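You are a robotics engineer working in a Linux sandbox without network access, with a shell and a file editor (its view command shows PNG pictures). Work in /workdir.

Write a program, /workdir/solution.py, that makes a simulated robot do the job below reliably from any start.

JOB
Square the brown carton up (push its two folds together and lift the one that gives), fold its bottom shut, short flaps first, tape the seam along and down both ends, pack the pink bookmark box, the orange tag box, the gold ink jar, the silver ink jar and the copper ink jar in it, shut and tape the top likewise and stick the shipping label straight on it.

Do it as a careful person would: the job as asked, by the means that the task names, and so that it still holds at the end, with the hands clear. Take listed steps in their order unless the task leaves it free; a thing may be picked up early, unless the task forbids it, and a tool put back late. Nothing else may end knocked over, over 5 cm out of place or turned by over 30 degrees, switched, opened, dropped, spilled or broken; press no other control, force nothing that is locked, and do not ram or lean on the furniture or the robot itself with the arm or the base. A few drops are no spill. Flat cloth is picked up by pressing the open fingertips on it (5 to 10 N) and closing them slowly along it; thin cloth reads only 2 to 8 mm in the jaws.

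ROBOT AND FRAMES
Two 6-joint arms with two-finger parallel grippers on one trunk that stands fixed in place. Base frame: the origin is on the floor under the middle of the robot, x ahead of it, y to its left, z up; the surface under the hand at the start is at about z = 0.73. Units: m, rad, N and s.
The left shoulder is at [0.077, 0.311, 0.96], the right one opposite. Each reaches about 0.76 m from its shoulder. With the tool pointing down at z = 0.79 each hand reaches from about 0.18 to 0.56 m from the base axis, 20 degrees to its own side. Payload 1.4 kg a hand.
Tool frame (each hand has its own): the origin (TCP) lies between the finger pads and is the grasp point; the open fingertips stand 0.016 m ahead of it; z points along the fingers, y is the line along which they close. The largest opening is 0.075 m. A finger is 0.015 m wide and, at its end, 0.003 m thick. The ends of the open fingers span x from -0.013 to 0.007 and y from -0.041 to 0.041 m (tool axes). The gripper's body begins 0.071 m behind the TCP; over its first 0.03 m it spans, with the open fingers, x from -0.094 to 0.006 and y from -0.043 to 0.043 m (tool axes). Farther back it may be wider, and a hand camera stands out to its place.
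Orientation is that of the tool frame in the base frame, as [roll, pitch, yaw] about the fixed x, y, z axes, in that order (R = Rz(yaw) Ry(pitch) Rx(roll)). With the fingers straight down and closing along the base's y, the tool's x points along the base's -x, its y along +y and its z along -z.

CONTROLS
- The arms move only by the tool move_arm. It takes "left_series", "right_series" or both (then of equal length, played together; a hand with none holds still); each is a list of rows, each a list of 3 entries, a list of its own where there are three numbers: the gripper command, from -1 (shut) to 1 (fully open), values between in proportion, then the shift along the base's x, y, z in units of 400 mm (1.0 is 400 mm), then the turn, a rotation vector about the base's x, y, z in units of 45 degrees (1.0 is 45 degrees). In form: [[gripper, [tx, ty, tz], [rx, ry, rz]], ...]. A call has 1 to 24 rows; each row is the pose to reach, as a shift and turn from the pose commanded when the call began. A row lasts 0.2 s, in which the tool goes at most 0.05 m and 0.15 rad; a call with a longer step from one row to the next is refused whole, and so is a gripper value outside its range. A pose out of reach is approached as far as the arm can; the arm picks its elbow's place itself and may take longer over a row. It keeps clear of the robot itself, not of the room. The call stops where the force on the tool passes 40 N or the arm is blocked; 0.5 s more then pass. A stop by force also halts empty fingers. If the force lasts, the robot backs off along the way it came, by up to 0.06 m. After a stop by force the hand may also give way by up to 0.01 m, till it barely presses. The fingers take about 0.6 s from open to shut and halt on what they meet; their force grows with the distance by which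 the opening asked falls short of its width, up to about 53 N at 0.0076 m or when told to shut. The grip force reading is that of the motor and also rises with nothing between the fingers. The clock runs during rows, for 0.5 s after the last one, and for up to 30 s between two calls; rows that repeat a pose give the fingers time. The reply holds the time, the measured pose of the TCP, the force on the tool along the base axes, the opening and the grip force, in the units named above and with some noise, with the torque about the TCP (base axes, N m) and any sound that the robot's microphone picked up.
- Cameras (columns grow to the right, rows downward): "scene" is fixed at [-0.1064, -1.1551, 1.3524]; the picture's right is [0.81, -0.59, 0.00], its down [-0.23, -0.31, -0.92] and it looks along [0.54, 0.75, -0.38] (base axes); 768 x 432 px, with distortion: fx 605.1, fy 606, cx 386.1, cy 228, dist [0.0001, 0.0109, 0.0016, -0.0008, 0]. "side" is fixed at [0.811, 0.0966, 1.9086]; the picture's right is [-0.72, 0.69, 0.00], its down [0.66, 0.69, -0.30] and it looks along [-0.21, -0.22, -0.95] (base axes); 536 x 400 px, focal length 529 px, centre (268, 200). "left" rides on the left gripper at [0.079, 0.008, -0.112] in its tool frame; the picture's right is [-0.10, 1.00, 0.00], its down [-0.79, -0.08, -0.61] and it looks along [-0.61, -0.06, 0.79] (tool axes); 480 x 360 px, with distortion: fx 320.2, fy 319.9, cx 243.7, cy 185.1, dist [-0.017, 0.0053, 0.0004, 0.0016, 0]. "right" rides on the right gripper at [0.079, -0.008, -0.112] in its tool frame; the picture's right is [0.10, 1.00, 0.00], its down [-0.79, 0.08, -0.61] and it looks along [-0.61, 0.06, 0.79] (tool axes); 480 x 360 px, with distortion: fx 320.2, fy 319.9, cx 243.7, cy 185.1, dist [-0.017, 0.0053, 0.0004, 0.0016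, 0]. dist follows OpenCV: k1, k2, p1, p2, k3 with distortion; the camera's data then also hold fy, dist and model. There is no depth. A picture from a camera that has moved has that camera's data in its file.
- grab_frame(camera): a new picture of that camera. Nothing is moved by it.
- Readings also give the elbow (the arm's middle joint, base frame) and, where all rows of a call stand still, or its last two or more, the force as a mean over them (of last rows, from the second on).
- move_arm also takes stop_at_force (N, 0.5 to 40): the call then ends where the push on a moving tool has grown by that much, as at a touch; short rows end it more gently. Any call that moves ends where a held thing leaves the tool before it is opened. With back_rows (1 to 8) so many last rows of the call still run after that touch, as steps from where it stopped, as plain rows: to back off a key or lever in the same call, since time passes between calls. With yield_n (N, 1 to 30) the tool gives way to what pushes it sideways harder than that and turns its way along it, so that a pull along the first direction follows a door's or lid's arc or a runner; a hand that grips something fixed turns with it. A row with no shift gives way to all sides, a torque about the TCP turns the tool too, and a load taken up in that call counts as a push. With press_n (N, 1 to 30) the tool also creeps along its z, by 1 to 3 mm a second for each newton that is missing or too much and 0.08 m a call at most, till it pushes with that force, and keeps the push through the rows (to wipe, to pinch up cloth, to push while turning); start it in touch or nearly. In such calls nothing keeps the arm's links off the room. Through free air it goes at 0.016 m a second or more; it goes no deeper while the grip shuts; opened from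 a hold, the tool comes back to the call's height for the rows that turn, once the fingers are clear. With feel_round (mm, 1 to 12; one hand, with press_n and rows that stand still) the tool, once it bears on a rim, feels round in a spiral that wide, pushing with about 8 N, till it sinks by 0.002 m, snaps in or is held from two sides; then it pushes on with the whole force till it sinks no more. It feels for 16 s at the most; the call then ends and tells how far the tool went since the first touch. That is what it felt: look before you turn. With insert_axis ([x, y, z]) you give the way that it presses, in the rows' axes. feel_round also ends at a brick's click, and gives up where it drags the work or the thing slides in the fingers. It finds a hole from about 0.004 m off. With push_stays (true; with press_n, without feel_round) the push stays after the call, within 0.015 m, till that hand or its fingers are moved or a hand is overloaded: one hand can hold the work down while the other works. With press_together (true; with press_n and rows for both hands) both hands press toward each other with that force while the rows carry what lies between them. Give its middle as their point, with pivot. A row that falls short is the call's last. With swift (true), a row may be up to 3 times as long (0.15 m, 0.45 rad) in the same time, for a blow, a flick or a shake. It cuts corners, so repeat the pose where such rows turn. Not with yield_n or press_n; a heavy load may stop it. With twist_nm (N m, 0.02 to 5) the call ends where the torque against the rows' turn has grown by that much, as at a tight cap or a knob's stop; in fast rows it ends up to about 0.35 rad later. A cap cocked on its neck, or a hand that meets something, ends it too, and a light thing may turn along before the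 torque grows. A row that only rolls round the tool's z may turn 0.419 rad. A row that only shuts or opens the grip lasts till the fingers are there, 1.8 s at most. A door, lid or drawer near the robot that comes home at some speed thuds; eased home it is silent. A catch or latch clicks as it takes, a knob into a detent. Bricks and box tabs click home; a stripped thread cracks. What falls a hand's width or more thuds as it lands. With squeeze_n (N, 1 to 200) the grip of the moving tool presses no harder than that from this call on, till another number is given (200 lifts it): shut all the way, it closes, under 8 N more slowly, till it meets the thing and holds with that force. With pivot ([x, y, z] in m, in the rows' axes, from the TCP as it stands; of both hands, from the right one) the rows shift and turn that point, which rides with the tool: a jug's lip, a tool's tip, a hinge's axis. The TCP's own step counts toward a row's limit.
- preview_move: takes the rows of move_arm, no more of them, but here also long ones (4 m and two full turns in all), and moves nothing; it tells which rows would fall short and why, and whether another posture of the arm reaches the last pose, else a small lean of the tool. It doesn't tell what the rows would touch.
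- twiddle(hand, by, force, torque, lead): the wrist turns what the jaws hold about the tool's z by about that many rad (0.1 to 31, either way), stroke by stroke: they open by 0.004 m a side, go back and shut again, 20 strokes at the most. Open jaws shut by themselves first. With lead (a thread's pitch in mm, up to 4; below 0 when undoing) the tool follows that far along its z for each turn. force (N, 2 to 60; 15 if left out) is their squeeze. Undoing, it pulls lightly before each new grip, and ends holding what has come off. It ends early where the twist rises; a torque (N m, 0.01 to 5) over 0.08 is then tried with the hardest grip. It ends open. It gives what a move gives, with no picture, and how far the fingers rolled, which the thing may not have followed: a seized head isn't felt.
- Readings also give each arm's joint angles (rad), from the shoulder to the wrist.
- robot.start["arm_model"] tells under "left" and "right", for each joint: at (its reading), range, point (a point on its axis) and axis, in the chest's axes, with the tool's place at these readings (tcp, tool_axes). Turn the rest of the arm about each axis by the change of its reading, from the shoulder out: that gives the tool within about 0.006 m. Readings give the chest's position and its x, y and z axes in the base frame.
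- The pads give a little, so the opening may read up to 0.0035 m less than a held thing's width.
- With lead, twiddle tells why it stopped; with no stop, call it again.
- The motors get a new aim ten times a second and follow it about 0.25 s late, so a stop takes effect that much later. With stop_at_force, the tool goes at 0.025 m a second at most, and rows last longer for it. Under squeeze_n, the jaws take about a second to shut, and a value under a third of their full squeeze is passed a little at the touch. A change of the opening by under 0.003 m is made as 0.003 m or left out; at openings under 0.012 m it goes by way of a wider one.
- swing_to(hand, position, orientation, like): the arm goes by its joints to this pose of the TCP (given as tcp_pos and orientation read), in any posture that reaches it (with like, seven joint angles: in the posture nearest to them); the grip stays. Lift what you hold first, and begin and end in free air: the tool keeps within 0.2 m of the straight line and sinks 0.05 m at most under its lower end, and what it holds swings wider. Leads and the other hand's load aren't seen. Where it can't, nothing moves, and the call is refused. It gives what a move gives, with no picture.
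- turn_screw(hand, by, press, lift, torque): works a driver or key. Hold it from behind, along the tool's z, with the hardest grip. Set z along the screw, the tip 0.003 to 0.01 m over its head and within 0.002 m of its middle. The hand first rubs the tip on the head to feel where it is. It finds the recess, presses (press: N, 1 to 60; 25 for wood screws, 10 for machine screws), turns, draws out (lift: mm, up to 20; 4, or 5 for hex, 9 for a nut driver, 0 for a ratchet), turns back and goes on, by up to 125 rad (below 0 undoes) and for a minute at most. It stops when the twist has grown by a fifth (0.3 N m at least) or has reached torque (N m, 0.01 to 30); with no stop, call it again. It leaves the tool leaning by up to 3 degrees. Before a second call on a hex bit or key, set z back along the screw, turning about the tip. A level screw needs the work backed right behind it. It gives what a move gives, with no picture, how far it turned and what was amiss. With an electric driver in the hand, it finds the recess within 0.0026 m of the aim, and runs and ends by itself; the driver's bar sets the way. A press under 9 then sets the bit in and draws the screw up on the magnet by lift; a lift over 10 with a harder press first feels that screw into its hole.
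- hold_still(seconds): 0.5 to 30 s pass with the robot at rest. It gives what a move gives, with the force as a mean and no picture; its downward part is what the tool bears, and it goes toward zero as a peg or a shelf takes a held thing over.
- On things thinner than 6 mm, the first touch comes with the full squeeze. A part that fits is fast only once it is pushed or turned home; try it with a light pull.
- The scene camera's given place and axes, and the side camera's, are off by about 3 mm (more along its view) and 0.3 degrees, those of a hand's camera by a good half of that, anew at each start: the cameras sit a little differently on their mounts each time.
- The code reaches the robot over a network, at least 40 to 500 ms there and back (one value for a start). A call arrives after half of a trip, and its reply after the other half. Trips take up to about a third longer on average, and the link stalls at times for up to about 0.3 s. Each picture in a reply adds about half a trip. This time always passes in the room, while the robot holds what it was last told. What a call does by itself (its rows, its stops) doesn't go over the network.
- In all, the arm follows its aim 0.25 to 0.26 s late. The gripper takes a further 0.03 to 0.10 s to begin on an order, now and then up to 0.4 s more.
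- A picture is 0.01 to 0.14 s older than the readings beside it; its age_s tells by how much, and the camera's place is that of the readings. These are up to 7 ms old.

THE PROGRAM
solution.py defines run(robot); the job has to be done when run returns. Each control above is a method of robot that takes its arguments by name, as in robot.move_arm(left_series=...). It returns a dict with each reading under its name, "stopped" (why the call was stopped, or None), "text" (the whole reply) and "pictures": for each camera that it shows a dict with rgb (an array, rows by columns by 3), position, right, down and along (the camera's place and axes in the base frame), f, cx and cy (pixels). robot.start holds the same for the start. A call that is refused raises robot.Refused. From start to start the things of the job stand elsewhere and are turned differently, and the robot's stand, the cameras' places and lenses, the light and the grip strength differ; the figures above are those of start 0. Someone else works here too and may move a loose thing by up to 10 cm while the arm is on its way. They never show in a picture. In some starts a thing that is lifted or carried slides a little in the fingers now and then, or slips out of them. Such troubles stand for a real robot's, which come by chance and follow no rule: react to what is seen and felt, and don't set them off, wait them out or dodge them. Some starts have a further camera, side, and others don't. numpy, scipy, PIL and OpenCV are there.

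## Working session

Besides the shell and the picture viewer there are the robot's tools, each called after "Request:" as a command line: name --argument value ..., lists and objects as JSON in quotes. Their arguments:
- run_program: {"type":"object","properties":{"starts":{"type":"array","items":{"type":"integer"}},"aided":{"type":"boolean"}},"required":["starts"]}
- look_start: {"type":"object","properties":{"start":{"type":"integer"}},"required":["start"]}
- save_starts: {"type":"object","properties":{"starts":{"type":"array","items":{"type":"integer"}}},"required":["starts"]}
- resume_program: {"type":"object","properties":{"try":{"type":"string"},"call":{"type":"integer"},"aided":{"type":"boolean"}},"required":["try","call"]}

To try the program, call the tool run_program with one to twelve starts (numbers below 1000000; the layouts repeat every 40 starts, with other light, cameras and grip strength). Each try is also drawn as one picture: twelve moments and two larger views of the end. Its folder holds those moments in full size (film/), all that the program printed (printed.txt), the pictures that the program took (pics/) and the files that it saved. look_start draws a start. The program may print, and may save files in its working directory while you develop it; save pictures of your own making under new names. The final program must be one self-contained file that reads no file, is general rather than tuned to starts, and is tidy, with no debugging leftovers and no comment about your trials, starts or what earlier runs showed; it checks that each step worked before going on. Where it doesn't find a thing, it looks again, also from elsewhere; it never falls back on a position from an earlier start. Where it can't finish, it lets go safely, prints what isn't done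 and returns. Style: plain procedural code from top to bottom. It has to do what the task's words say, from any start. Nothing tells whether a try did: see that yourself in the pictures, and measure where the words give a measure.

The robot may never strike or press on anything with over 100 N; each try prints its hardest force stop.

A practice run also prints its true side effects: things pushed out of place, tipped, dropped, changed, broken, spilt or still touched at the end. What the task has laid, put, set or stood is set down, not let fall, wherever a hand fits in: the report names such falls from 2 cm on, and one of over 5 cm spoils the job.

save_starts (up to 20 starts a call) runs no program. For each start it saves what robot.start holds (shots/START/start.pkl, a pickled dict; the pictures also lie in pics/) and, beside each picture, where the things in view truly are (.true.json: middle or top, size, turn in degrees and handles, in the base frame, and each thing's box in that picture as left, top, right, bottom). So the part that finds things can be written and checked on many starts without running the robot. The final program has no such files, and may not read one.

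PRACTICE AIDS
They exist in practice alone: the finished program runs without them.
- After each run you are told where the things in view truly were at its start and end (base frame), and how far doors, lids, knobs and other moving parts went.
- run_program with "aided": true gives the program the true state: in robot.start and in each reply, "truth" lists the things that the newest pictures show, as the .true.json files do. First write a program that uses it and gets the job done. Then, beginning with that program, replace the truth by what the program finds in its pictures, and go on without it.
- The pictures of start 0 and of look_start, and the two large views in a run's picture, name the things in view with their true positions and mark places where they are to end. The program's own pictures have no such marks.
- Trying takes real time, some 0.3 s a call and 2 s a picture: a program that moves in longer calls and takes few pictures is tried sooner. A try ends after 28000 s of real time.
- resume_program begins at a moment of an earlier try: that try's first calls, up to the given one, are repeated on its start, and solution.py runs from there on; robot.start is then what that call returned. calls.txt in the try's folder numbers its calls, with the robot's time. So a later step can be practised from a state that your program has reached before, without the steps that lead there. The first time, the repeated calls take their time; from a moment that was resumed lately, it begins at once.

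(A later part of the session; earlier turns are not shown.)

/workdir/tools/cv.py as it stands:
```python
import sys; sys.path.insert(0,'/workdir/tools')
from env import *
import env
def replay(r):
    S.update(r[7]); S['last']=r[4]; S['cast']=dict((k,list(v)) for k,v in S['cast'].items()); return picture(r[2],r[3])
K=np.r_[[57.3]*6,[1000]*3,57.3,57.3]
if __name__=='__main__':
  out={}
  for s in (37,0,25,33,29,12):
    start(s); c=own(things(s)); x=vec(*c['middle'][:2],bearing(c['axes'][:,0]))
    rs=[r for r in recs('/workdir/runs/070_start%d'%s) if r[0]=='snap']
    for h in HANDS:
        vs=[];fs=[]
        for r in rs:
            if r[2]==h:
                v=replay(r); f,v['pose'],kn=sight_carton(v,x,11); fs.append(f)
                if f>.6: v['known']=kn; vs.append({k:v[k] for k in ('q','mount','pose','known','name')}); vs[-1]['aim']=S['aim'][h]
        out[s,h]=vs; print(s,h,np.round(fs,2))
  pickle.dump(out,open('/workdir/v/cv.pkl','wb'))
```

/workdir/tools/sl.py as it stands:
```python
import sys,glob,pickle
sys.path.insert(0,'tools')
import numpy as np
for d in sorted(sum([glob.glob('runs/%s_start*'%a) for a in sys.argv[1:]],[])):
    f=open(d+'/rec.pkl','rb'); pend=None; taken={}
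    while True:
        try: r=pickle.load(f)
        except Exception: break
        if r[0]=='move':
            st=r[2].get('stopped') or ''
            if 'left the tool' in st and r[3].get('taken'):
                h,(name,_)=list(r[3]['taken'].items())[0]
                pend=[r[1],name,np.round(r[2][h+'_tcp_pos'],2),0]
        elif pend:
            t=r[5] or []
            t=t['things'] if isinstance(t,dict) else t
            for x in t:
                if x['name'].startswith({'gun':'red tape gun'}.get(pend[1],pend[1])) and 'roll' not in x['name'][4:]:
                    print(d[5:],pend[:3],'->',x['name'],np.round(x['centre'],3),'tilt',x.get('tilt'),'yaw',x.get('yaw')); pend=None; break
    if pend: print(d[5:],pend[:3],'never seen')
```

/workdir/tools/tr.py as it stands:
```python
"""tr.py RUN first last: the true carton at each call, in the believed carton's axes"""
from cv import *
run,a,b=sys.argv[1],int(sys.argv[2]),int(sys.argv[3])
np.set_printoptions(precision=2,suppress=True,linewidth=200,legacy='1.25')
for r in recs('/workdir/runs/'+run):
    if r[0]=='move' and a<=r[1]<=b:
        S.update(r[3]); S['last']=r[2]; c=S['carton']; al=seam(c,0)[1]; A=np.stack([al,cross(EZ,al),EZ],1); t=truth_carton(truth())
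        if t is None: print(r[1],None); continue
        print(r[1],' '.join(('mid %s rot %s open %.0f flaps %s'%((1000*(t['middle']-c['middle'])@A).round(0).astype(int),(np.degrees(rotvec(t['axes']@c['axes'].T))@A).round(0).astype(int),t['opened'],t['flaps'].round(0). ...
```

```bash
cd /workdir && cat src/flaps.py
```

```text
# ---------------------------------------------------------------- folding the flaps

def bent(c, flaps, angle):
    angles = c['flaps'].copy()
    angles[list(flaps)] = angle
    return dict(c, flaps=angles)


def squared(c, k):
    """The carton once it is square, the wall of flap k having kept its middle."""
    s = dict(c, opened=90.0)
    return moved(s, by=hinge(c, k)[0] - hinge(s, k)[0])


def tuck_way(hand, c, k, steps, sweep):
    """The easiest way to take flap k between the fingers and fold it through steps of flap angle, hand angle and opening.
    Gives the poses, the first two of which lead to the flap, and the point of the outer finger that bears on it."""
    s, other = squared(c, k), S['want'][OTHER[hand]]
    at, reach, normal = flap_frame(s, k, 0)
    axis, along = cross(normal, reach), hinge(s, k)[1]
    spots = [0.054 * reach + along * side for side in np.linspace(-1, 1, 9) * (0.052 if k % 2 else 0.08)]
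    p0, R0 = [np.concatenate(part) for part in zip(*[pinches(spot, normal, 0)['poses'] for spot in spots])]
    keep = R0[..., 2] @ reach < (-0.7 if k % 2 else -0.3)
    p0, R0 = p0[keep], R0[keep]
    corner = np.where(R0[..., 0] @ reach < 0, 0.007, -0.004)[:, None] * EX + 0.016 * EZ
    ahead = (R0 @ corner[..., None])[..., 0]
    now = rot(EZ, bearing(hinge(c, k)[1]) - bearing(along)) @ rot(axis, c['flaps'][k])
    way = [(at + (p0 - ahead + back * (0.04 * reach - 0.015 * R0[..., 2])) @ now.T, now @ R0) for back in (1, 0)]
    costs = [pose_costs(hand, p, R, obstacles('carton') + plates(c), other, 0.04) for p, R in way]
    for flap, angle, opening in steps:
        p = at + (p0 + CARD / 2 * normal) @ rot(axis, flap).T - (ahead + opening / 2 * normal) @ rot(axis, angle).T
        way.append((p, rot(axis, angle) @ R0))
        rest = [b for i, b in enumerate(plates(s)) if i != 4 + k]
        costs.append(pose_costs(hand, *way[-1], obstacles('carton'), other, opening, soft=rest))
    costs.append(pose_costs(hand, *way[-1], obstacles('carton') + sweep, None, opening))
    i = (np.max(costs, 0) + 0.1 * np.sum(costs, 0)).argmin()
    log('tuck', k, 'cost %.1f' % np.array(costs)[:, i].max(), np.array(costs)[:, i].round(0))
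    return [(p[i], R[i]) for p, R in way], corner[i], np.sign(R0[i][:, 1] @ normal) * EY


def take_flap(hand, near, start):
    open_to(hand, 0.04)
    travel(hand, near)
    settle(hand, tries=1)
    go(hand, start, step=0.01)
    must(grip(hand, 0, rows=4, squeeze_n=40) > 0.001, 'the fingers missed the flap')


def splay(k):
    """Bends a long flap that leans inward out again, as it is in the way of the short ones."""
    c = S['carton']
    park('right')
    near, start, *way = tuck_way('left', c, k, [(a, a, CARD) for a in np.r_[np.linspace(c['flaps'][k], -22, 4), -3]], [])[0]
    take_flap('left', near, start)
    go('left', *way[:-1], turn=0.08, rest=4)
    go('left', way[-1], turn=0.08)
    grip('left', 0.04)
    withdraw('left', 0.05 * EZ)
    note_carton(bent(c, [k], 0))
    view_carton([k])


def tuck(hand, k, last, sweep=(), below=None):
    """Bends a flap in between the fingers, then opens them and pushes it on to its last angle with the outer one.
    With the sweep of a next flap, the hand then makes itself narrow. Below is the flap that the other hand holds, with the pose by which it leaves."""
    c, most = S['carton'], 68 if k in (0, 2) else 57
    held = [(a, a, CARD) for a in np.linspace(c['flaps'][k], most, 5)]
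    openings = (0.012, 0.022, 0.036, 0.05) if k % 2 else (0.012, 0.019, 0.027, 0.035)
    pushed = [(a, a - back, opening) for a, back, opening in zip(np.linspace(most, 84 if k % 2 else 77, 5)[1:], (8, 22, 38, 55), openings)]
    pushed += [((85 + last) / 2, 20, 0.05), (last, 15, 0.05)] if k % 2 else [(last, 12, 0.035)]
    pushed += [(last, 4, 0.038), (last, -1, 0.026), (last, -1, 0.016)] if len(sweep) else []
    (near, start, *way), corner, outer = tuck_way(hand, c, k, held + pushed, list(sweep))
    take_flap(hand, near, start)
    must(go(hand, way[0] + (-(3 if k % 2 else 5.5) * EZ,), *way[1:5], turn=0.08), 'the flap does not fold')
    note_carton(bent(c, [k], max(c['flaps'][k], 30)))
    if below and lag(hand) > 0.014:
        leave_flap(OTHER[hand], *below)
    for (angle, _, opening), pose in zip(pushed, way[5:]):
        open_to(hand, opening)
        S['point'][hand] = corner + opening / 2 * outer
        # A short flap that is still steep is only pressed down, as the empty carton would slide away from a push.
        steep = k % 2 and angle < 85
        go(hand, shifted(pose, -0.004 * steep * EZ) + (-(4 if k % 2 else 6) / np.sin(np.radians(angle)) * EZ,), step=0.01, turn=0.08, rest=0)
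        settle(hand, tol=0.004, tries=0 if steep else 2)
    must(np.linalg.norm(tip(hand) - pose[0] - pose[1] @ S['point'][hand]) < 0.018, 'the flap does not fold')
    note_carton(bent(squared(c, k), [k], last))
    return way[-2]


def leave_flap(hand, k, above):
    S['trim'][hand] *= 0
    out = hinge(S['carton'], k)[2]
    go(hand, shifted(above, 0.004 * EZ) + (0 * EZ,), shifted(above, 0.03 * EZ + 0.005 * out), step=0.008)
    S['point'][hand] = TIP
    withdraw(hand, (hinge(S['carton'], k)[0][2] + 0.1 - tip(hand)[2]) * EZ + 0.01 * out)
    note_carton(bent(S['carton'], [k], 0.55 * S['carton']['flaps'][k] - 5))


def crease(k):
    """Pushes a short flap into the carton and pinches it against its wall, so that it stays down."""
    c = S['carton']
    at, along, out, end = hinge(c, k)
    p, R = [np.concatenate(part) for part in zip(*[pinches(at + along * side, out, 0)['poses'] for side in np.arange(-0.045, 0.046, 0.015)])]
    p, R = p[R[..., 2] @ end < -0.7] - 0.016 * R[R[..., 2] @ end < -0.7][..., 2], R[R[..., 2] @ end < -0.7]
    steps = [(0.07, 0.008, 0.075), (0.025, 0.008, 0.075), (0, 0.016, 0.075), (-0.032, 0.02, 0.075), (-0.032, 0.012, 0.045), (-0.032, 0.004, 0.02), (-0.032, 0.003, 0.006)]
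    boxes = obstacles('carton') + [b for i, b in enumerate(plates(c)) if i not in (4 + k, k % 4)]
    costs = [pose_costs('right', p + height * end - inward * out, R, boxes, None, opening) for height, inward, opening in steps]
    i = (np.max(costs, 0) + 0.1 * np.sum(costs, 0)).argmin()
    log('crease', k, 'cost %.1f' % np.array(costs)[:, i].max(), np.array(costs)[:, i].round(0))
    way = [(p[i] + height * end - inward * out, R[i]) for height, inward, _ in steps]
    open_to('right', 0.075)
    travel('right', way[0])
    settle('right', tries=1)
    S['point']['right'] = vec(0.001, -0.038 * np.sign(R[i][:, 1] @ out), 0.016)
    go('right', way[1], way[2] + (-3 * EZ,), way[3] + (-4 * EZ,), step=0.01)
    for j in (4, 5, 6):
        open_to('right', steps[j][2])
        go('right', way[j] + (-2 * EZ,), step=0.005, rest=2)
    for j in (5, 4, 3):
        open_to('right', steps[j][2])
        go('right', way[j], step=0.005)
    go('right', way[2] + (0 * EZ,), way[1], step=0.006)
    go('right', way[0])
    S['point']['right'] = TIP
    note_carton(bent(c, [k], 88))


def seam(c, end):
    """The middle of the shut end's outer face and the direction along it, away from the left arm."""
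    u = c['axes'][:, 0]
    return (hinge(c, 4 * end)[0] + hinge(c, 4 * end + 2)[0]) / 2 + CARD / 2 * EZ, u * np.sign(u @ (c['middle'] - shoulder('left')))


def press_pose(end, height, back=0.075):
    """The left hand over the near end of the seam, a finger on either side of it."""
    middle, along = seam(S['carton'], end)
    return tip_at(middle - back * along + height * EZ, frame(along - EZ, -EZ), FACE)


def press_flaps(end):
    """The left hand's open fingers, one on each long flap, press both shut and stay there."""
    across, bias = cross(EZ, seam(S['carton'], end)[1]), np.zeros(3)
    open_to('left', 0.075)
    travel('left', shifted(press_pose(end, 0.075), -0.006 * across))
    settle('left', tries=2)
    S['point']['left'] = FACE
    for height, aside, opening, force in ((0.048, -0.006, 0.075, 0), (0.03, 0.005, 0.075, 1.5), (0.018, 0.01, 0.068, 3.5), (0.008, 0.008, 0.058, 5.5),
                                          (0, 0.004, 0.05, 8), (0, 0.004, 0.05, 13)):
        open_to('left', opening)
        p, R = shifted(press_pose(end, height), aside * across)
        press('left', (p + bias, R), force)
        miss = p + R @ FACE - tip('left')
        bias = np.clip(bias + 0.6 * miss, -0.015, 0.015) * vec(1, 1, 0)
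        log('   press', height, (-1000 * miss @ shaft(S['carton'])[0]).round(0))
    must(np.linalg.norm(miss) < 0.028 and miss[2] > -0.008, 'the long flaps do not go down')
    note_carton(bent(S['carton'], range(4 * end, 4 * end + 4), 90))


def bear(hand, spots, force, others, sweep=()):
    """Presses down on the easiest of some spots of the carton, clear of the other arm at these joint angles."""
    p, R = [np.concatenate(part) for part in zip(*[touching(spot, tool_axes(), -EZ) for spot in spots])]
    boxes = obstacles('carton') + list(sweep)
    cost = np.max([pose_costs(hand, p, R, boxes, q, 0, plates(S['carton'])) for q in others], 0) + 3 * (1 + R[:, 2, 2]) ** 2
    cost += pose_costs(hand, p + 0.04 * EZ, R, boxes) + (give(hand, p, R, force * EZ) / 0.05) ** 2
    hold = p[cost.argmin()], R[cost.argmin()]
    log('bear', hand, 'cost %.1f' % cost.min())
    S['point'][hand], S['grip'][hand] = TIP, -1
    travel(hand, shifted(hold, 0.035 * EZ))
    settle(hand, tries=1)
    go(hand, shifted(hold, 0.004 * EZ), step=0.01, rest=0)
    press(hand, hold, force)
    return hold


def lift_off(hand, by=0.03 * EZ):
    go(hand, shifted(goal(hand), by) + (0 * EZ,), step=0.01)
    S['point'][hand] = TIP


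def sweep_of(k):
    """The room through which a long flap swings shut."""
    return [box(middle, axes, half + vec(0, 0.008, 0.004)) for middle, axes, half in (plates(bent(S['carton'], [k], a))[4 + k] for a in range(5, 86, 8))]


def hold_short_flap(k, sweep):
    """The right hand folds a short flap and keeps it down, clear of a long flap's sweep. Gives the pose by which it can leave."""
    c = S['carton']
    if c['flaps'][k] > 58:
        at, reach, _ = flap_frame(c, k, 92)
        return bear('right', [at + 0.05 * reach + side * hinge(c, k)[1] for side in (-0.045, -0.03, 0.03, 0.045)], 3, [S['want']['left']], sweep)
    above = tuck('right', k, 98, sweep)
    S['trim']['right'] *= 0
    stay('right')
    return above


def clear_way(*long_flaps):
    for k in long_flaps[::-1]:
        if S['carton']['flaps'][k] > 4.5:
            splay(k)


def fold_flaps(end):
    """The near short flap is creased so that it stays down; the right hand holds the far one, then the first long one, while the left folds on."""
    c = S['carton']
    along = seam(c, end)[1]
    across = cross(EZ, along)
    near, far = sorted((4 * end + 1, 4 * end + 3), key=lambda k: hinge(c, k)[0] @ along)
    second, first = sorted((4 * end, 4 * end + 2), key=lambda k: hinge(c, k)[0] @ across)
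    if c['flaps'][[first, second]].max() < 25 or c['flaps'][[near, far]].min() < 25:
        clear_way(first, second)
        if c['flaps'][near] < 45:
            leave_flap('right', near, tuck('right', near, 120))
            see_carton(free='left')
        if S['carton']['flaps'][near] < 84:
            crease(near)
            stand(end, 1.4)
            clear_way(first, second)
        mark('creased')
        above = hold_short_flap(far, sweep_of(first))
        must(see_carton(free='left') < 0.035, 'the carton was dragged along')
    if S['carton']['flaps'][first] < 38:
        above_first = tuck('left', first, 86, below=(far, above) if S['push']['right'].any() else None)
        if S['push']['right'].any():
            leave_flap('right', far, above)
        note_carton(bent(S['carton'], [near, far], 90))
        see_carton(free='right')
        middle, along = seam(S['carton'], end)
        bear('right', [middle + s * along + (0.031 if end else 0.036) * cross(EZ, along) for s in (0.03, 0.055, 0.08)], 10,
             [S['want']['left'], joints('left', *press_pose(end, 0.075))], sweep_of(second))
        leave_flap('left', first, above_first)
        note_carton(bent(S['carton'], [first], 90))
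        see_carton(free='left')
        mark('first')
    if S['carton']['flaps'][second] < 38:
        leave_flap('left', second, tuck('left', second, 86))
        see_carton(free='left')
    press_flaps(end)
    if S['push']['right'].any():
        lift_off('right')
    see_carton([first, second, far], 'right')
    must(S['carton']['flaps'][[first, second, far]].min() > 45, 'a flap is still up')
    note_carton(bent(S['carton'], [first, second, far], 90))
```

```bash
cd /workdir && python3 tools/sl.py 109 113 119 123 124 127 | grep -v gun | cut -c1-140; awk '/^STEP shutting and taping the bottom/{f=1} f{print} /#252 /{if(f) exit}' runs/127_start414/log.txt | grep -v "^travel\|^anchor" | tr -s ' ' | sed 's/\. / /g; s/\.\]/]/g; s/\[ /[/g' | cut -c1-175 | grep -n "" | awk -F: '$0 ~ /tuck|see|crease|MARK|slide|bear|stand/ || ($1>72)' | cut -d: -f2-
```

```text
109_start279 [572, 'copper', array([0.43, 0.02, 0.88])] -> copper ink jar [ 0.519 -0.228  0.781] tilt 0 yaw -141.0
113_start321 [602, 'pink', array([ 0.54, -0.03,  0.82])] -> pink bookmark box [ 0.524 -0.056  0.742] tilt 0 yaw 179.0
113_start321 [625, 'pink', array([ 0.54, -0.04,  0.82])] -> pink bookmark box [ 0.537 -0.064  0.742] tilt 0 yaw 179.0
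113_start321 [676, 'orange', array([0.47, 0.1 , 0.9 ])] -> orange tag box [0.472 0.099 0.75 ] tilt 0 yaw -105.0
113_start332 [500, 'gold', array([0.59, 0.25, 0.84])] -> gold ink jar [0.592 0.254 0.754] tilt 0 yaw -85.0
119_start339 [424, 'pink', array([0.38, 0.15, 0.83])] -> pink bookmark box [0.387 0.153 0.746] tilt 0 yaw -90.0
119_start339 [535, 'orange', array([ 0.49, -0.04,  0.96])] -> orange tag box [ 0.524 -0.074  0.746] tilt 0 yaw 136.0
119_start347 [433, 'pink', array([0.38, 0.11, 0.82])] -> pink bookmark box [0.379 0.112 0.746] tilt 0 yaw -89.0
119_start347 [518, 'orange', array([0.42, 0.1 , 0.82])] -> orange tag box [0.427 0.089 0.75 ] tilt 0 yaw 32.0
119_start347 [645, 'silver', array([ 0.33, -0.01,  0.83])] -> silver ink jar [ 0.336 -0.014  0.75 ] tilt 0 yaw -135.0
123_start356 [687, 'silver', array([0.61, 0.07, 0.91])] -> silver ink jar [0.585 0.025 0.754] tilt 90 yaw 80.0
123_start358 [513, 'orange', array([0.52, 0.1 , 0.82])] -> orange tag box [0.521 0.099 0.75 ] tilt 0 yaw -92.0
124_start400 [569, 'gold', array([ 0.33, -0.03,  0.82])] -> gold ink jar [ 0.345 -0.019  0.75 ] tilt 0 yaw -180.0
124_start404 [519, 'gold', array([ 0.35, -0.05,  0.83])] -> gold ink jar [ 0.36  -0.055  0.75 ] tilt 0 yaw -166.0
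124_start411 [536, 'gold', array([0.45, 0.1 , 0.82])] -> gold ink jar [0.431 0.091 0.754] tilt 0 yaw -93.0
127_start419 [489, 'orange', array([ 0.47, -0.  ,  0.88])] -> orange tag box [0.454 0.011 0.746] tilt 0 yaw 173.0
127_start421 [634, 'silver', array([ 0.37, -0.02,  0.84])] -> silver ink jar [0.433 0.045 0.754] tilt 90 yaw 133.0
127_start430 [484, 'pink', array([0.39, 0.13, 0.82])] -> pink bookmark box [0.399 0.143 0.746] tilt 0 yaw -89.0
 see #169 0 ['sc', 'le'] found 0.86 [444 -201 857] yaw -49 open 77 [-1 -1 2 -1 1 -0 1 0] ERR [-3 -2 1] rot [0 0 -0] open -0 flaps [0 0 -0 -1 1 0 -0 -0]
tuck 3 cost 5.6 [0 0 0 0 0 0 2 6 1 0 0 0 1 0]
 see #187 0 ['sc'] found 0.84 [453 -195 857] yaw -47 open 87 [2 0 1 61 0 0 1 -0] ERR [-2 -2 1] rot [-0 -0 -0] open -0 flaps [0 0 0 67 0 0 0 -0]
crease 3 cost 0.4 [0 0 0 0 0 0 0]
 see #201 0 ['sc', 'le'] found 0.87 [452 -196 857] yaw -49 open 87 [-1 -2 0 88 1 0 1 1] ERR [-3 -3 1] rot [-0 -0 -0] open 0 flaps [0 0 0 124 0 0 0 -0]
MARK creased 203
tuck 1 cost 43.3 [1 0 0 0 0 14 43 43 43 43 43 43 43 30 17 18 0]
 #220 r [468 -256 898] e [-3 0 -1] F [-5 2 2] w15.7/0 
 #221 r [468 -256 897] e [-3 1 -2] F [-2 0 3] w15.7/0 
 see #222 0 ['sc'] found 0.80 [444 -197 857] yaw -50 open 90 [2 98 1 88 -0 0 1 -0] ERR [-4 -4 1] rot [0 0 -3] open 2 flaps [0 99 0 94 1 0 0 -0]
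tuck 0 cost 0.0 [0 0 0 0 0 0 0 0 0 0 0 0 0]
 #223 l [437 -82 1011] e [-4 -2 -2] F [0 -0 2] w39.9/0 
 #224 l [444 -76 1012] e [3 4 -1] F [-2 2 -0] w39.9/0 
 #225 l [454 -86 967] e [3 4 -1] F [0 1 2] w39.9/0 
 #226 l [455 -86 968] e [4 4 -0] F [-2 1 3] w2.8/36 
 #227 l [407 -132 955] e [-3 -7 25] F [-3 2 15] w4.2/34 
 #228 r [469 -257 927] e [-1 -0 -2] F [-0 0 -2] w15.7/0 
 #229 r [478 -252 1007] e [2 3 1] F [-5 0 -3] w15.7/0 
 #230 l [409 -117 923] e [-4 2 -6] F [-1 1 4] w12.6/3 
 #231 l [414 -115 921] e [1 4 -7] F [-1 1 5] w12.6/3 
 #232 l [411 -117 922] e [-2 2 -6] F [-1 2 4] w12.6/2 
 #233 l [415 -114 921] e [2 6 -5] F [1 1 3] w18.9/2 
 #234 l [413 -115 921] e [0 4 -5] F [1 0 4] w18.9/3 
 #235 l [413 -116 922] e [0 4 -5] F [0 2 2] w18.9/2 
 #236 l [415 -113 917] e [3 7 -7] F [1 1 3] w27.3/2 
 #237 l [410 -119 918] e [-2 1 -6] F [1 1 1] w27.3/1 
 #238 l [410 -119 918] e [-2 1 -6] F [1 2 2] w27.3/1 
 #239 l [412 -114 910] e [0 7 -13] F [1 0 1] w35.0/0 
 #240 l [407 -119 909] e [-5 2 -13] F [0 0 1] w35.0/0 
 #241 l [406 -119 910] e [-5 1 -12] F [2 -1 -0] w35.3/0 
 #242 l [406 -116 902] e [-4 6 -11] F [2 -3 1] w35.3/0 
 #243 l [405 -117 902] e [-5 4 -12] F [1 -1 -0] w35.3/0 
 #244 l [406 -117 903] e [-5 4 -11] F [0 -0 -0] w35.3/0 
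 see #246 0 ['sc', 'ri'] found 0.46 [448 -187 857] yaw -39 open 90 [86 90 -2 90 0 -0 -0 -0] ERR [33 39 1] rot [-0 -0 1] open -1 flaps [30 83 0 111 -1 0 2 -0]
 see #247 1 ['sc', 'ri', 'si'] found 0.56 [415 -227 857] yaw -42 open 90 [86 90 4 90 0 0 -0 0] ERR [0 -1 1] rot [-0 -0 -2] open -1 flaps [30 83 0 111 -1 0 2 -0]
aim right 0.4 [0.56 0.03 -0.83] 0.357
 #248 r [299 -249 1029] e [-2 0 -1] F [2 0 2] w0.0/32 
 see #249 2 ['sc', 'ri', 'si', 'ri'] found 0.42 [417 -220 857] yaw -40 open 90 [86 90 4 90 0 0 0 3] ERR [3 5 1] rot [-0 0 1] open -1 flaps [30 83 0 108 -1 0 2 -0]
aim right 1.5 [0.43 0.04 -0.9 ] 0.357
 #250 r [325 -245 1040] e [-0 -1 -3] F [-2 -0 -1] w0.0/33 
 see #251 3 ['sc', 'ri', 'si', 'ri', 'ri'] found 0.61 [414 -226 857] yaw -40 open 90 [86 90 -4 90 0 0 -1 0] ERR [-0 -0 1] rot [-0 -0 1] open -0 flaps [30 83 0 107 -1 0 2 -0]
 #252 r [356 -440 987] e [-3 -1 -3] F [-3 2 -2] w0.0/33 
```

```bash
cd /workdir && awk '/^STEP shutting and taping the bottom 298/{f=1} f{print}' runs/127_start414/log.txt | grep -v "^travel\|^anchor\|^  #\|^aim\|press 0\|span" | tr -s ' ' | sed 's/\. / /g; s/\.\]/]/g; s/\[ /[/g' | sed 's/rot \[[^]]*\] open [-0-9]* //' | cut -c1-175 | head -48; cd tools; python3 tr.py 127_start414 226 245 | cut -c1-90; grep -n "^def seal" -A42 ../src/gun.py
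```

```text
STEP shutting and taping the bottom 298 596.0
 see #304 0 ['sc', 'le', 'ri'] found 0.85 [449 -164 857] yaw -55 open 89 [25 84 44 92 0 0 -0 0] ERR [-2 -1 2] flaps [24 85 42 94 -1 0 2 -0]
 see #308 0 ['sc', 'le'] found 0.78 [448 -165 857] yaw -55 open 89 [24 84 43 92 -0 0 0 0] ERR [-3 -2 2] flaps [24 85 42 94 -1 0 2 -0]
round cost 0.0 [0]
 see #320 0 ['sc', 'le'] found 0.81 [445 -198 857] yaw -47 open 89 [27 84 42 92 0 -0 0 0] ERR [-2 -2 2] flaps [25 85 41 94 -1 0 2 -0]
tuck 0 cost 774.9 [530 775 775 541 249 22 10 4 2 4 101 296 0]
TROUBLE 321 the left arm finds no free way
STEP shutting and taping the bottom 328 670.7
 see #334 0 ['sc', 'le', 'ri'] found 0.83 [446 -198 857] yaw -47 open 89 [26 84 43 96 0 -0 0 1] ERR [-1 -2 2] flaps [25 85 41 94 -1 0 2 -0]
 see #338 0 ['sc', 'le'] found 0.81 [445 -198 857] yaw -47 open 89 [26 84 42 96 0 -0 0 1] ERR [-2 -2 2] flaps [25 85 41 94 -1 0 2 -0]
tuck 0 cost 6.1 [0 0 0 0 0 1 1 0 1 3 1 6 0]
 see #360 0 ['sc'] found 0.57 [418 -232 857] yaw -42 open 90 [86 90 42 90 0 -0 -0 -0] ERR [-1 -1 3] flaps [33 86 42 106 -20 0 2 -0]
 see #361 1 ['sc', 'si'] found 0.81 [418 -233 857] yaw -41 open 90 [86 90 43 90 0 0 -1 -0] ERR [-2 -1 3] flaps [33 86 42 106 -20 0 2 -0]
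bear right cost 2.3
 see #369 0 ['sc'] found 0.75 [418 -232 857] yaw -39 open 90 [90 90 44 90 0 0 0 -0] ERR [-3 -0 2] flaps [26 110 43 94 -19 0 2 -0]
MARK first 370
TROUBLE 379 the long flaps do not go down
STEP shutting and taping the bottom 387 781.8
 see #394 0 ['sc', 'le', 'ri'] found 0.82 [418 -202 857] yaw -47 open 89 [27 84 52 92 -0 -0 0 0] ERR [-2 -0 2] flaps [26 88 51 94 -19 0 2 -0]
 see #399 0 ['sc', 'le'] found 0.79 [417 -204 857] yaw -47 open 88 [26 84 51 92 -0 0 0 0] ERR [-3 -2 2] flaps [26 88 51 94 -19 0 2 -0]
round cost inf [0]
slide cost 4.3 [0.4169 -0.204 0.8573] -47 -> [0.445 -0.2 0.8573] -47 [0.445 -0.2 -47.4397] [-0.1135 -0 -0 ] 0
 see #405 0 ['sc', 'le'] found 0.80 [415 -207 857] yaw -47 open 88 [28 84 51 92 -0 0 0 1] ERR [-4 -5 2] flaps [26 88 51 94 -19 0 2 -0]
 see #419 0 ['sc', 'le'] found 0.77 [447 -201 857] yaw -45 open 88 [28 84 50 92 -0 -0 -0 1] ERR [-1 -1 2] flaps [26 86 50 94 -19 0 -1 -0]
tuck 0 cost 3.1 [0 0 0 0 0 3 2 2 2 1 2 2 0]
 see #440 0 ['sc', 'ri'] found 0.80 [418 -235 857] yaw -38 open 90 [86 90 52 90 0 0 0 -0] ERR [-3 -3 2] flaps [33 87 50 103 -19 0 -1 -0]
bear right cost 2.6
 see #447 0 ['sc'] found 0.21 [363 -279 857] yaw -47 open 90 [90 90 52 90 0 -0 0 0] ERR [-20 -51 -6] flaps [32 86 48 93 -20 -2 -1 -0]
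 see #448 1 ['sc', 'si'] found 0.56 [382 -228 857] yaw -64 open 90 [90 90 50 90 0 1 0 -0] ERR [-1 1 -6] flaps [32 86 48 93 -20 -2 -1 -0]
 see #450 2 ['sc', 'si', 'le'] found 0.64 [383 -229 857] yaw -63 open 90 [90 90 50 90 0 1 -0 -0] ERR [-0 0 -6] flaps [32 86 48 93 -20 -2 -1 -0]
MARK first 453
 see #464 0 ['sc'] found 0.82 [364 -258 857] yaw -56 open 90 [39 88 54 90 -0 2 -1 0] ERR [-3 -3 3] flaps [33 88 50 94 -22 -2 -1 -4]
TROUBLE 464 a flap is still up
STEP shutting and taping the bottom 472 946.5
 see #478 0 ['sc', 'le', 'ri'] found 0.79 [368 -247 857] yaw -50 open 89 [35 96 51 96 0 1 -0 1] ERR [-2 -2 2] flaps [33 86 50 94 -22 1 1 -4]
 see #482 0 ['sc', 'le'] found 0.77 [369 -247 857] yaw -50 open 89 [35 96 51 96 -0 1 0 0] ERR [-1 -2 2] flaps [33 86 50 94 -22 1 1 -4]
round cost inf [0]
slide cost 4.3 [0.3686 -0.247 0.8573] -50 -> [0.445 -0.2 0.8573] -47 [0.445 -0.2 -47.4397] [-0.1135 -0 -0 ] 0
 see #487 0 ['sc', 'le'] found 0.88 [368 -249 857] yaw -50 open 89 [37 96 52 96 0 1 -0 1] ERR [-2 -3 2] flaps [33 86 50 94 -22 1 1 1]
 see #500 0 ['sc', 'le'] found 0.77 [444 -198 857] yaw -46 open 89 [36 96 51 96 -0 1 -0 1] ERR [-0 -0 2] flaps [33 86 50 94 -22 1 1 1]
tuck 0 cost 3.1 [0 0 0 0 0 3 1 1 2 1 2 1 0]
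 see #523 0 ['sc', 'ri'] found 0.58 [415 -232 857] yaw -39 open 90 [86 90 51 90 0 1 0 0] ERR [-1 0 3] flaps [33 86 49 104 -22 1 1 1]
 see #524 1 ['sc', 'ri', 'si'] found 0.83 [413 -235 857] yaw -39 open 90 [86 90 51 90 0 1 -0 0] ERR [-2 -2 3] flaps [33 86 49 104 -22 1 1 1]
bear right cost 2.3
 see #531 0 ['sc'] found 0.31 [383 -221 857] yaw -69 open 90 [90 90 48 90 0 -0 1 0] ERR [1 6 -5] flaps [32 86 49 93 -20 -4 1 1]
 see #532 1 ['sc', 'si'] found 0.34 [376 -232 857] yaw -68 open 90 [90 90 49 90 0 1 -0 -0] ERR [-6 -5 -5] flaps [32 86 49 93 -20 -4 1 1]
 see #534 2 ['sc', 'si', 'le'] found 0.45 [376 -231 857] yaw -70 open 90 [90 90 48 90 0 1 0 -0] ERR [-6 -3 -5] flaps [32 86 49 93 -20 -4 1 1]
 see #536 3 ['sc', 'si', 'le', 'le'] found 0.72 [383 -229 857] yaw -64 open 89 [90 90 50 90 0 1 -0 -1] ERR [1 -2 -4] flaps [32 86 49 93 -20 -4 1 1]
226 mid [ 0 9 -1] rot [0 0 1] open 89 flaps [ 2 99 0 94 1 0 0 0]  rx [ 0.  -0.9 -0.5] lx [
227 mid [1 2 8] rot [7 0 2] open 87 flaps [ 52 107 1 94 1 0 -6 0]  rx [ 0.  -0.9 -0.5] lx 
228 mid [ 1 -1 10] rot [8 0 2] open 87 flaps [53 94 0 94 1 0 -6 0]  rx [-0.  -0.9 -0.5] lx
229 mid [ 1 -1 10] rot [8 0 2] open 87 flaps [53 93 0 94 1 0 -6 0]  rx [ 0.  -0.9 -0.5] lx
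230 mid [ 3 -14 -1] rot [0 0 8] open 88 flaps [61 89 0 93 3 0 1 0]  rx [ 0.  -0.9 -0.5] lx
231 mid [ 3 -14 -1] rot [0 0 8] open 88 flaps [59 89 0 93 3 0 1 0]  rx [ 0.  -0.9 -0.5] lx
232 mid [ 3 -14 -1] rot [0 0 8] open 88 flaps [59 89 0 93 2 0 1 0]  rx [ 0.  -0.9 -0.5] lx
233 mid [ 3 -15 -1] rot [0 0 8] open 88 flaps [52 88 0 93 1 0 1 0]  rx [ 0.  -0.9 -0.5] lx
234 mid [ 3 -16 -1] rot [0 0 8] open 88 flaps [51 88 0 93 1 0 2 0]  rx [ 0.  -0.9 -0.5] lx
235 mid [ 3 -17 -1] rot [0 0 8] open 88 flaps [51 88 0 93 0 0 2 0]  rx [ 0.  -0.9 -0.5] lx
236 mid [ 4 -21 -1] rot [0 0 8] open 88 flaps [ 40 88 0 101 -1 0 3 0]  rx [ 0.  -0.9 -0.5]
237 mid [ 6 -28 -1] rot [0 0 9] open 88 flaps [ 39 88 0 101 -1 0 2 0]  rx [ 0.  -0.9 -0.5]
238 mid [ 6 -28 -1] rot [0 0 9] open 88 flaps [ 39 88 0 101 -1 0 2 0]  rx [ 0.  -0.9 -0.5]
239 mid [ 4 -32 1] rot [ 0 -1 9] open 89 flaps [ 31 87 0 110 -1 0 2 0]  rx [ 0.  -0.9 -0.5
240 mid [ 3 -36 -1] rot [ 0 0 10] open 89 flaps [ 31 87 0 110 -1 0 2 0]  rx [ 0.  -0.9 -0.
241 mid [ 3 -37 -1] rot [ 0 0 10] open 89 flaps [ 30 87 0 109 -1 0 2 0]  rx [ 0.  -0.9 -0.
242 mid [ 3 -40 -1] rot [0 0 9] open 91 flaps [ 30 83 0 112 -1 0 2 0]  rx [ 0.  -0.9 -0.5]
243 mid [ 3 -41 -1] rot [0 0 9] open 91 flaps [ 30 83 0 112 -1 0 2 0]  rx [ 0.  -0.9 -0.5]
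244 mid [ 2 -41 -1] rot [0 0 9] open 91 flaps [ 30 83 0 111 -1 0 2 0]  rx [ 0.  -0.9 -0.5]
201:def seal(end):
202-    """Folds the end that is up shut and tapes it."""
203-    folded = [k for k in 4 * end + np.array([0, 2, 1, 3]) if S['carton']['flaps'][k] >= 25]
204-    if folded:
205-        view_carton(folded)
206-    shift_gun(gun_rest())
207-    stand(end, 1.2)
208-    fold_flaps(end)
209-    mark('shut')
210-    tape(end)
211-    view_carton()
212-    check_tape(end)
```

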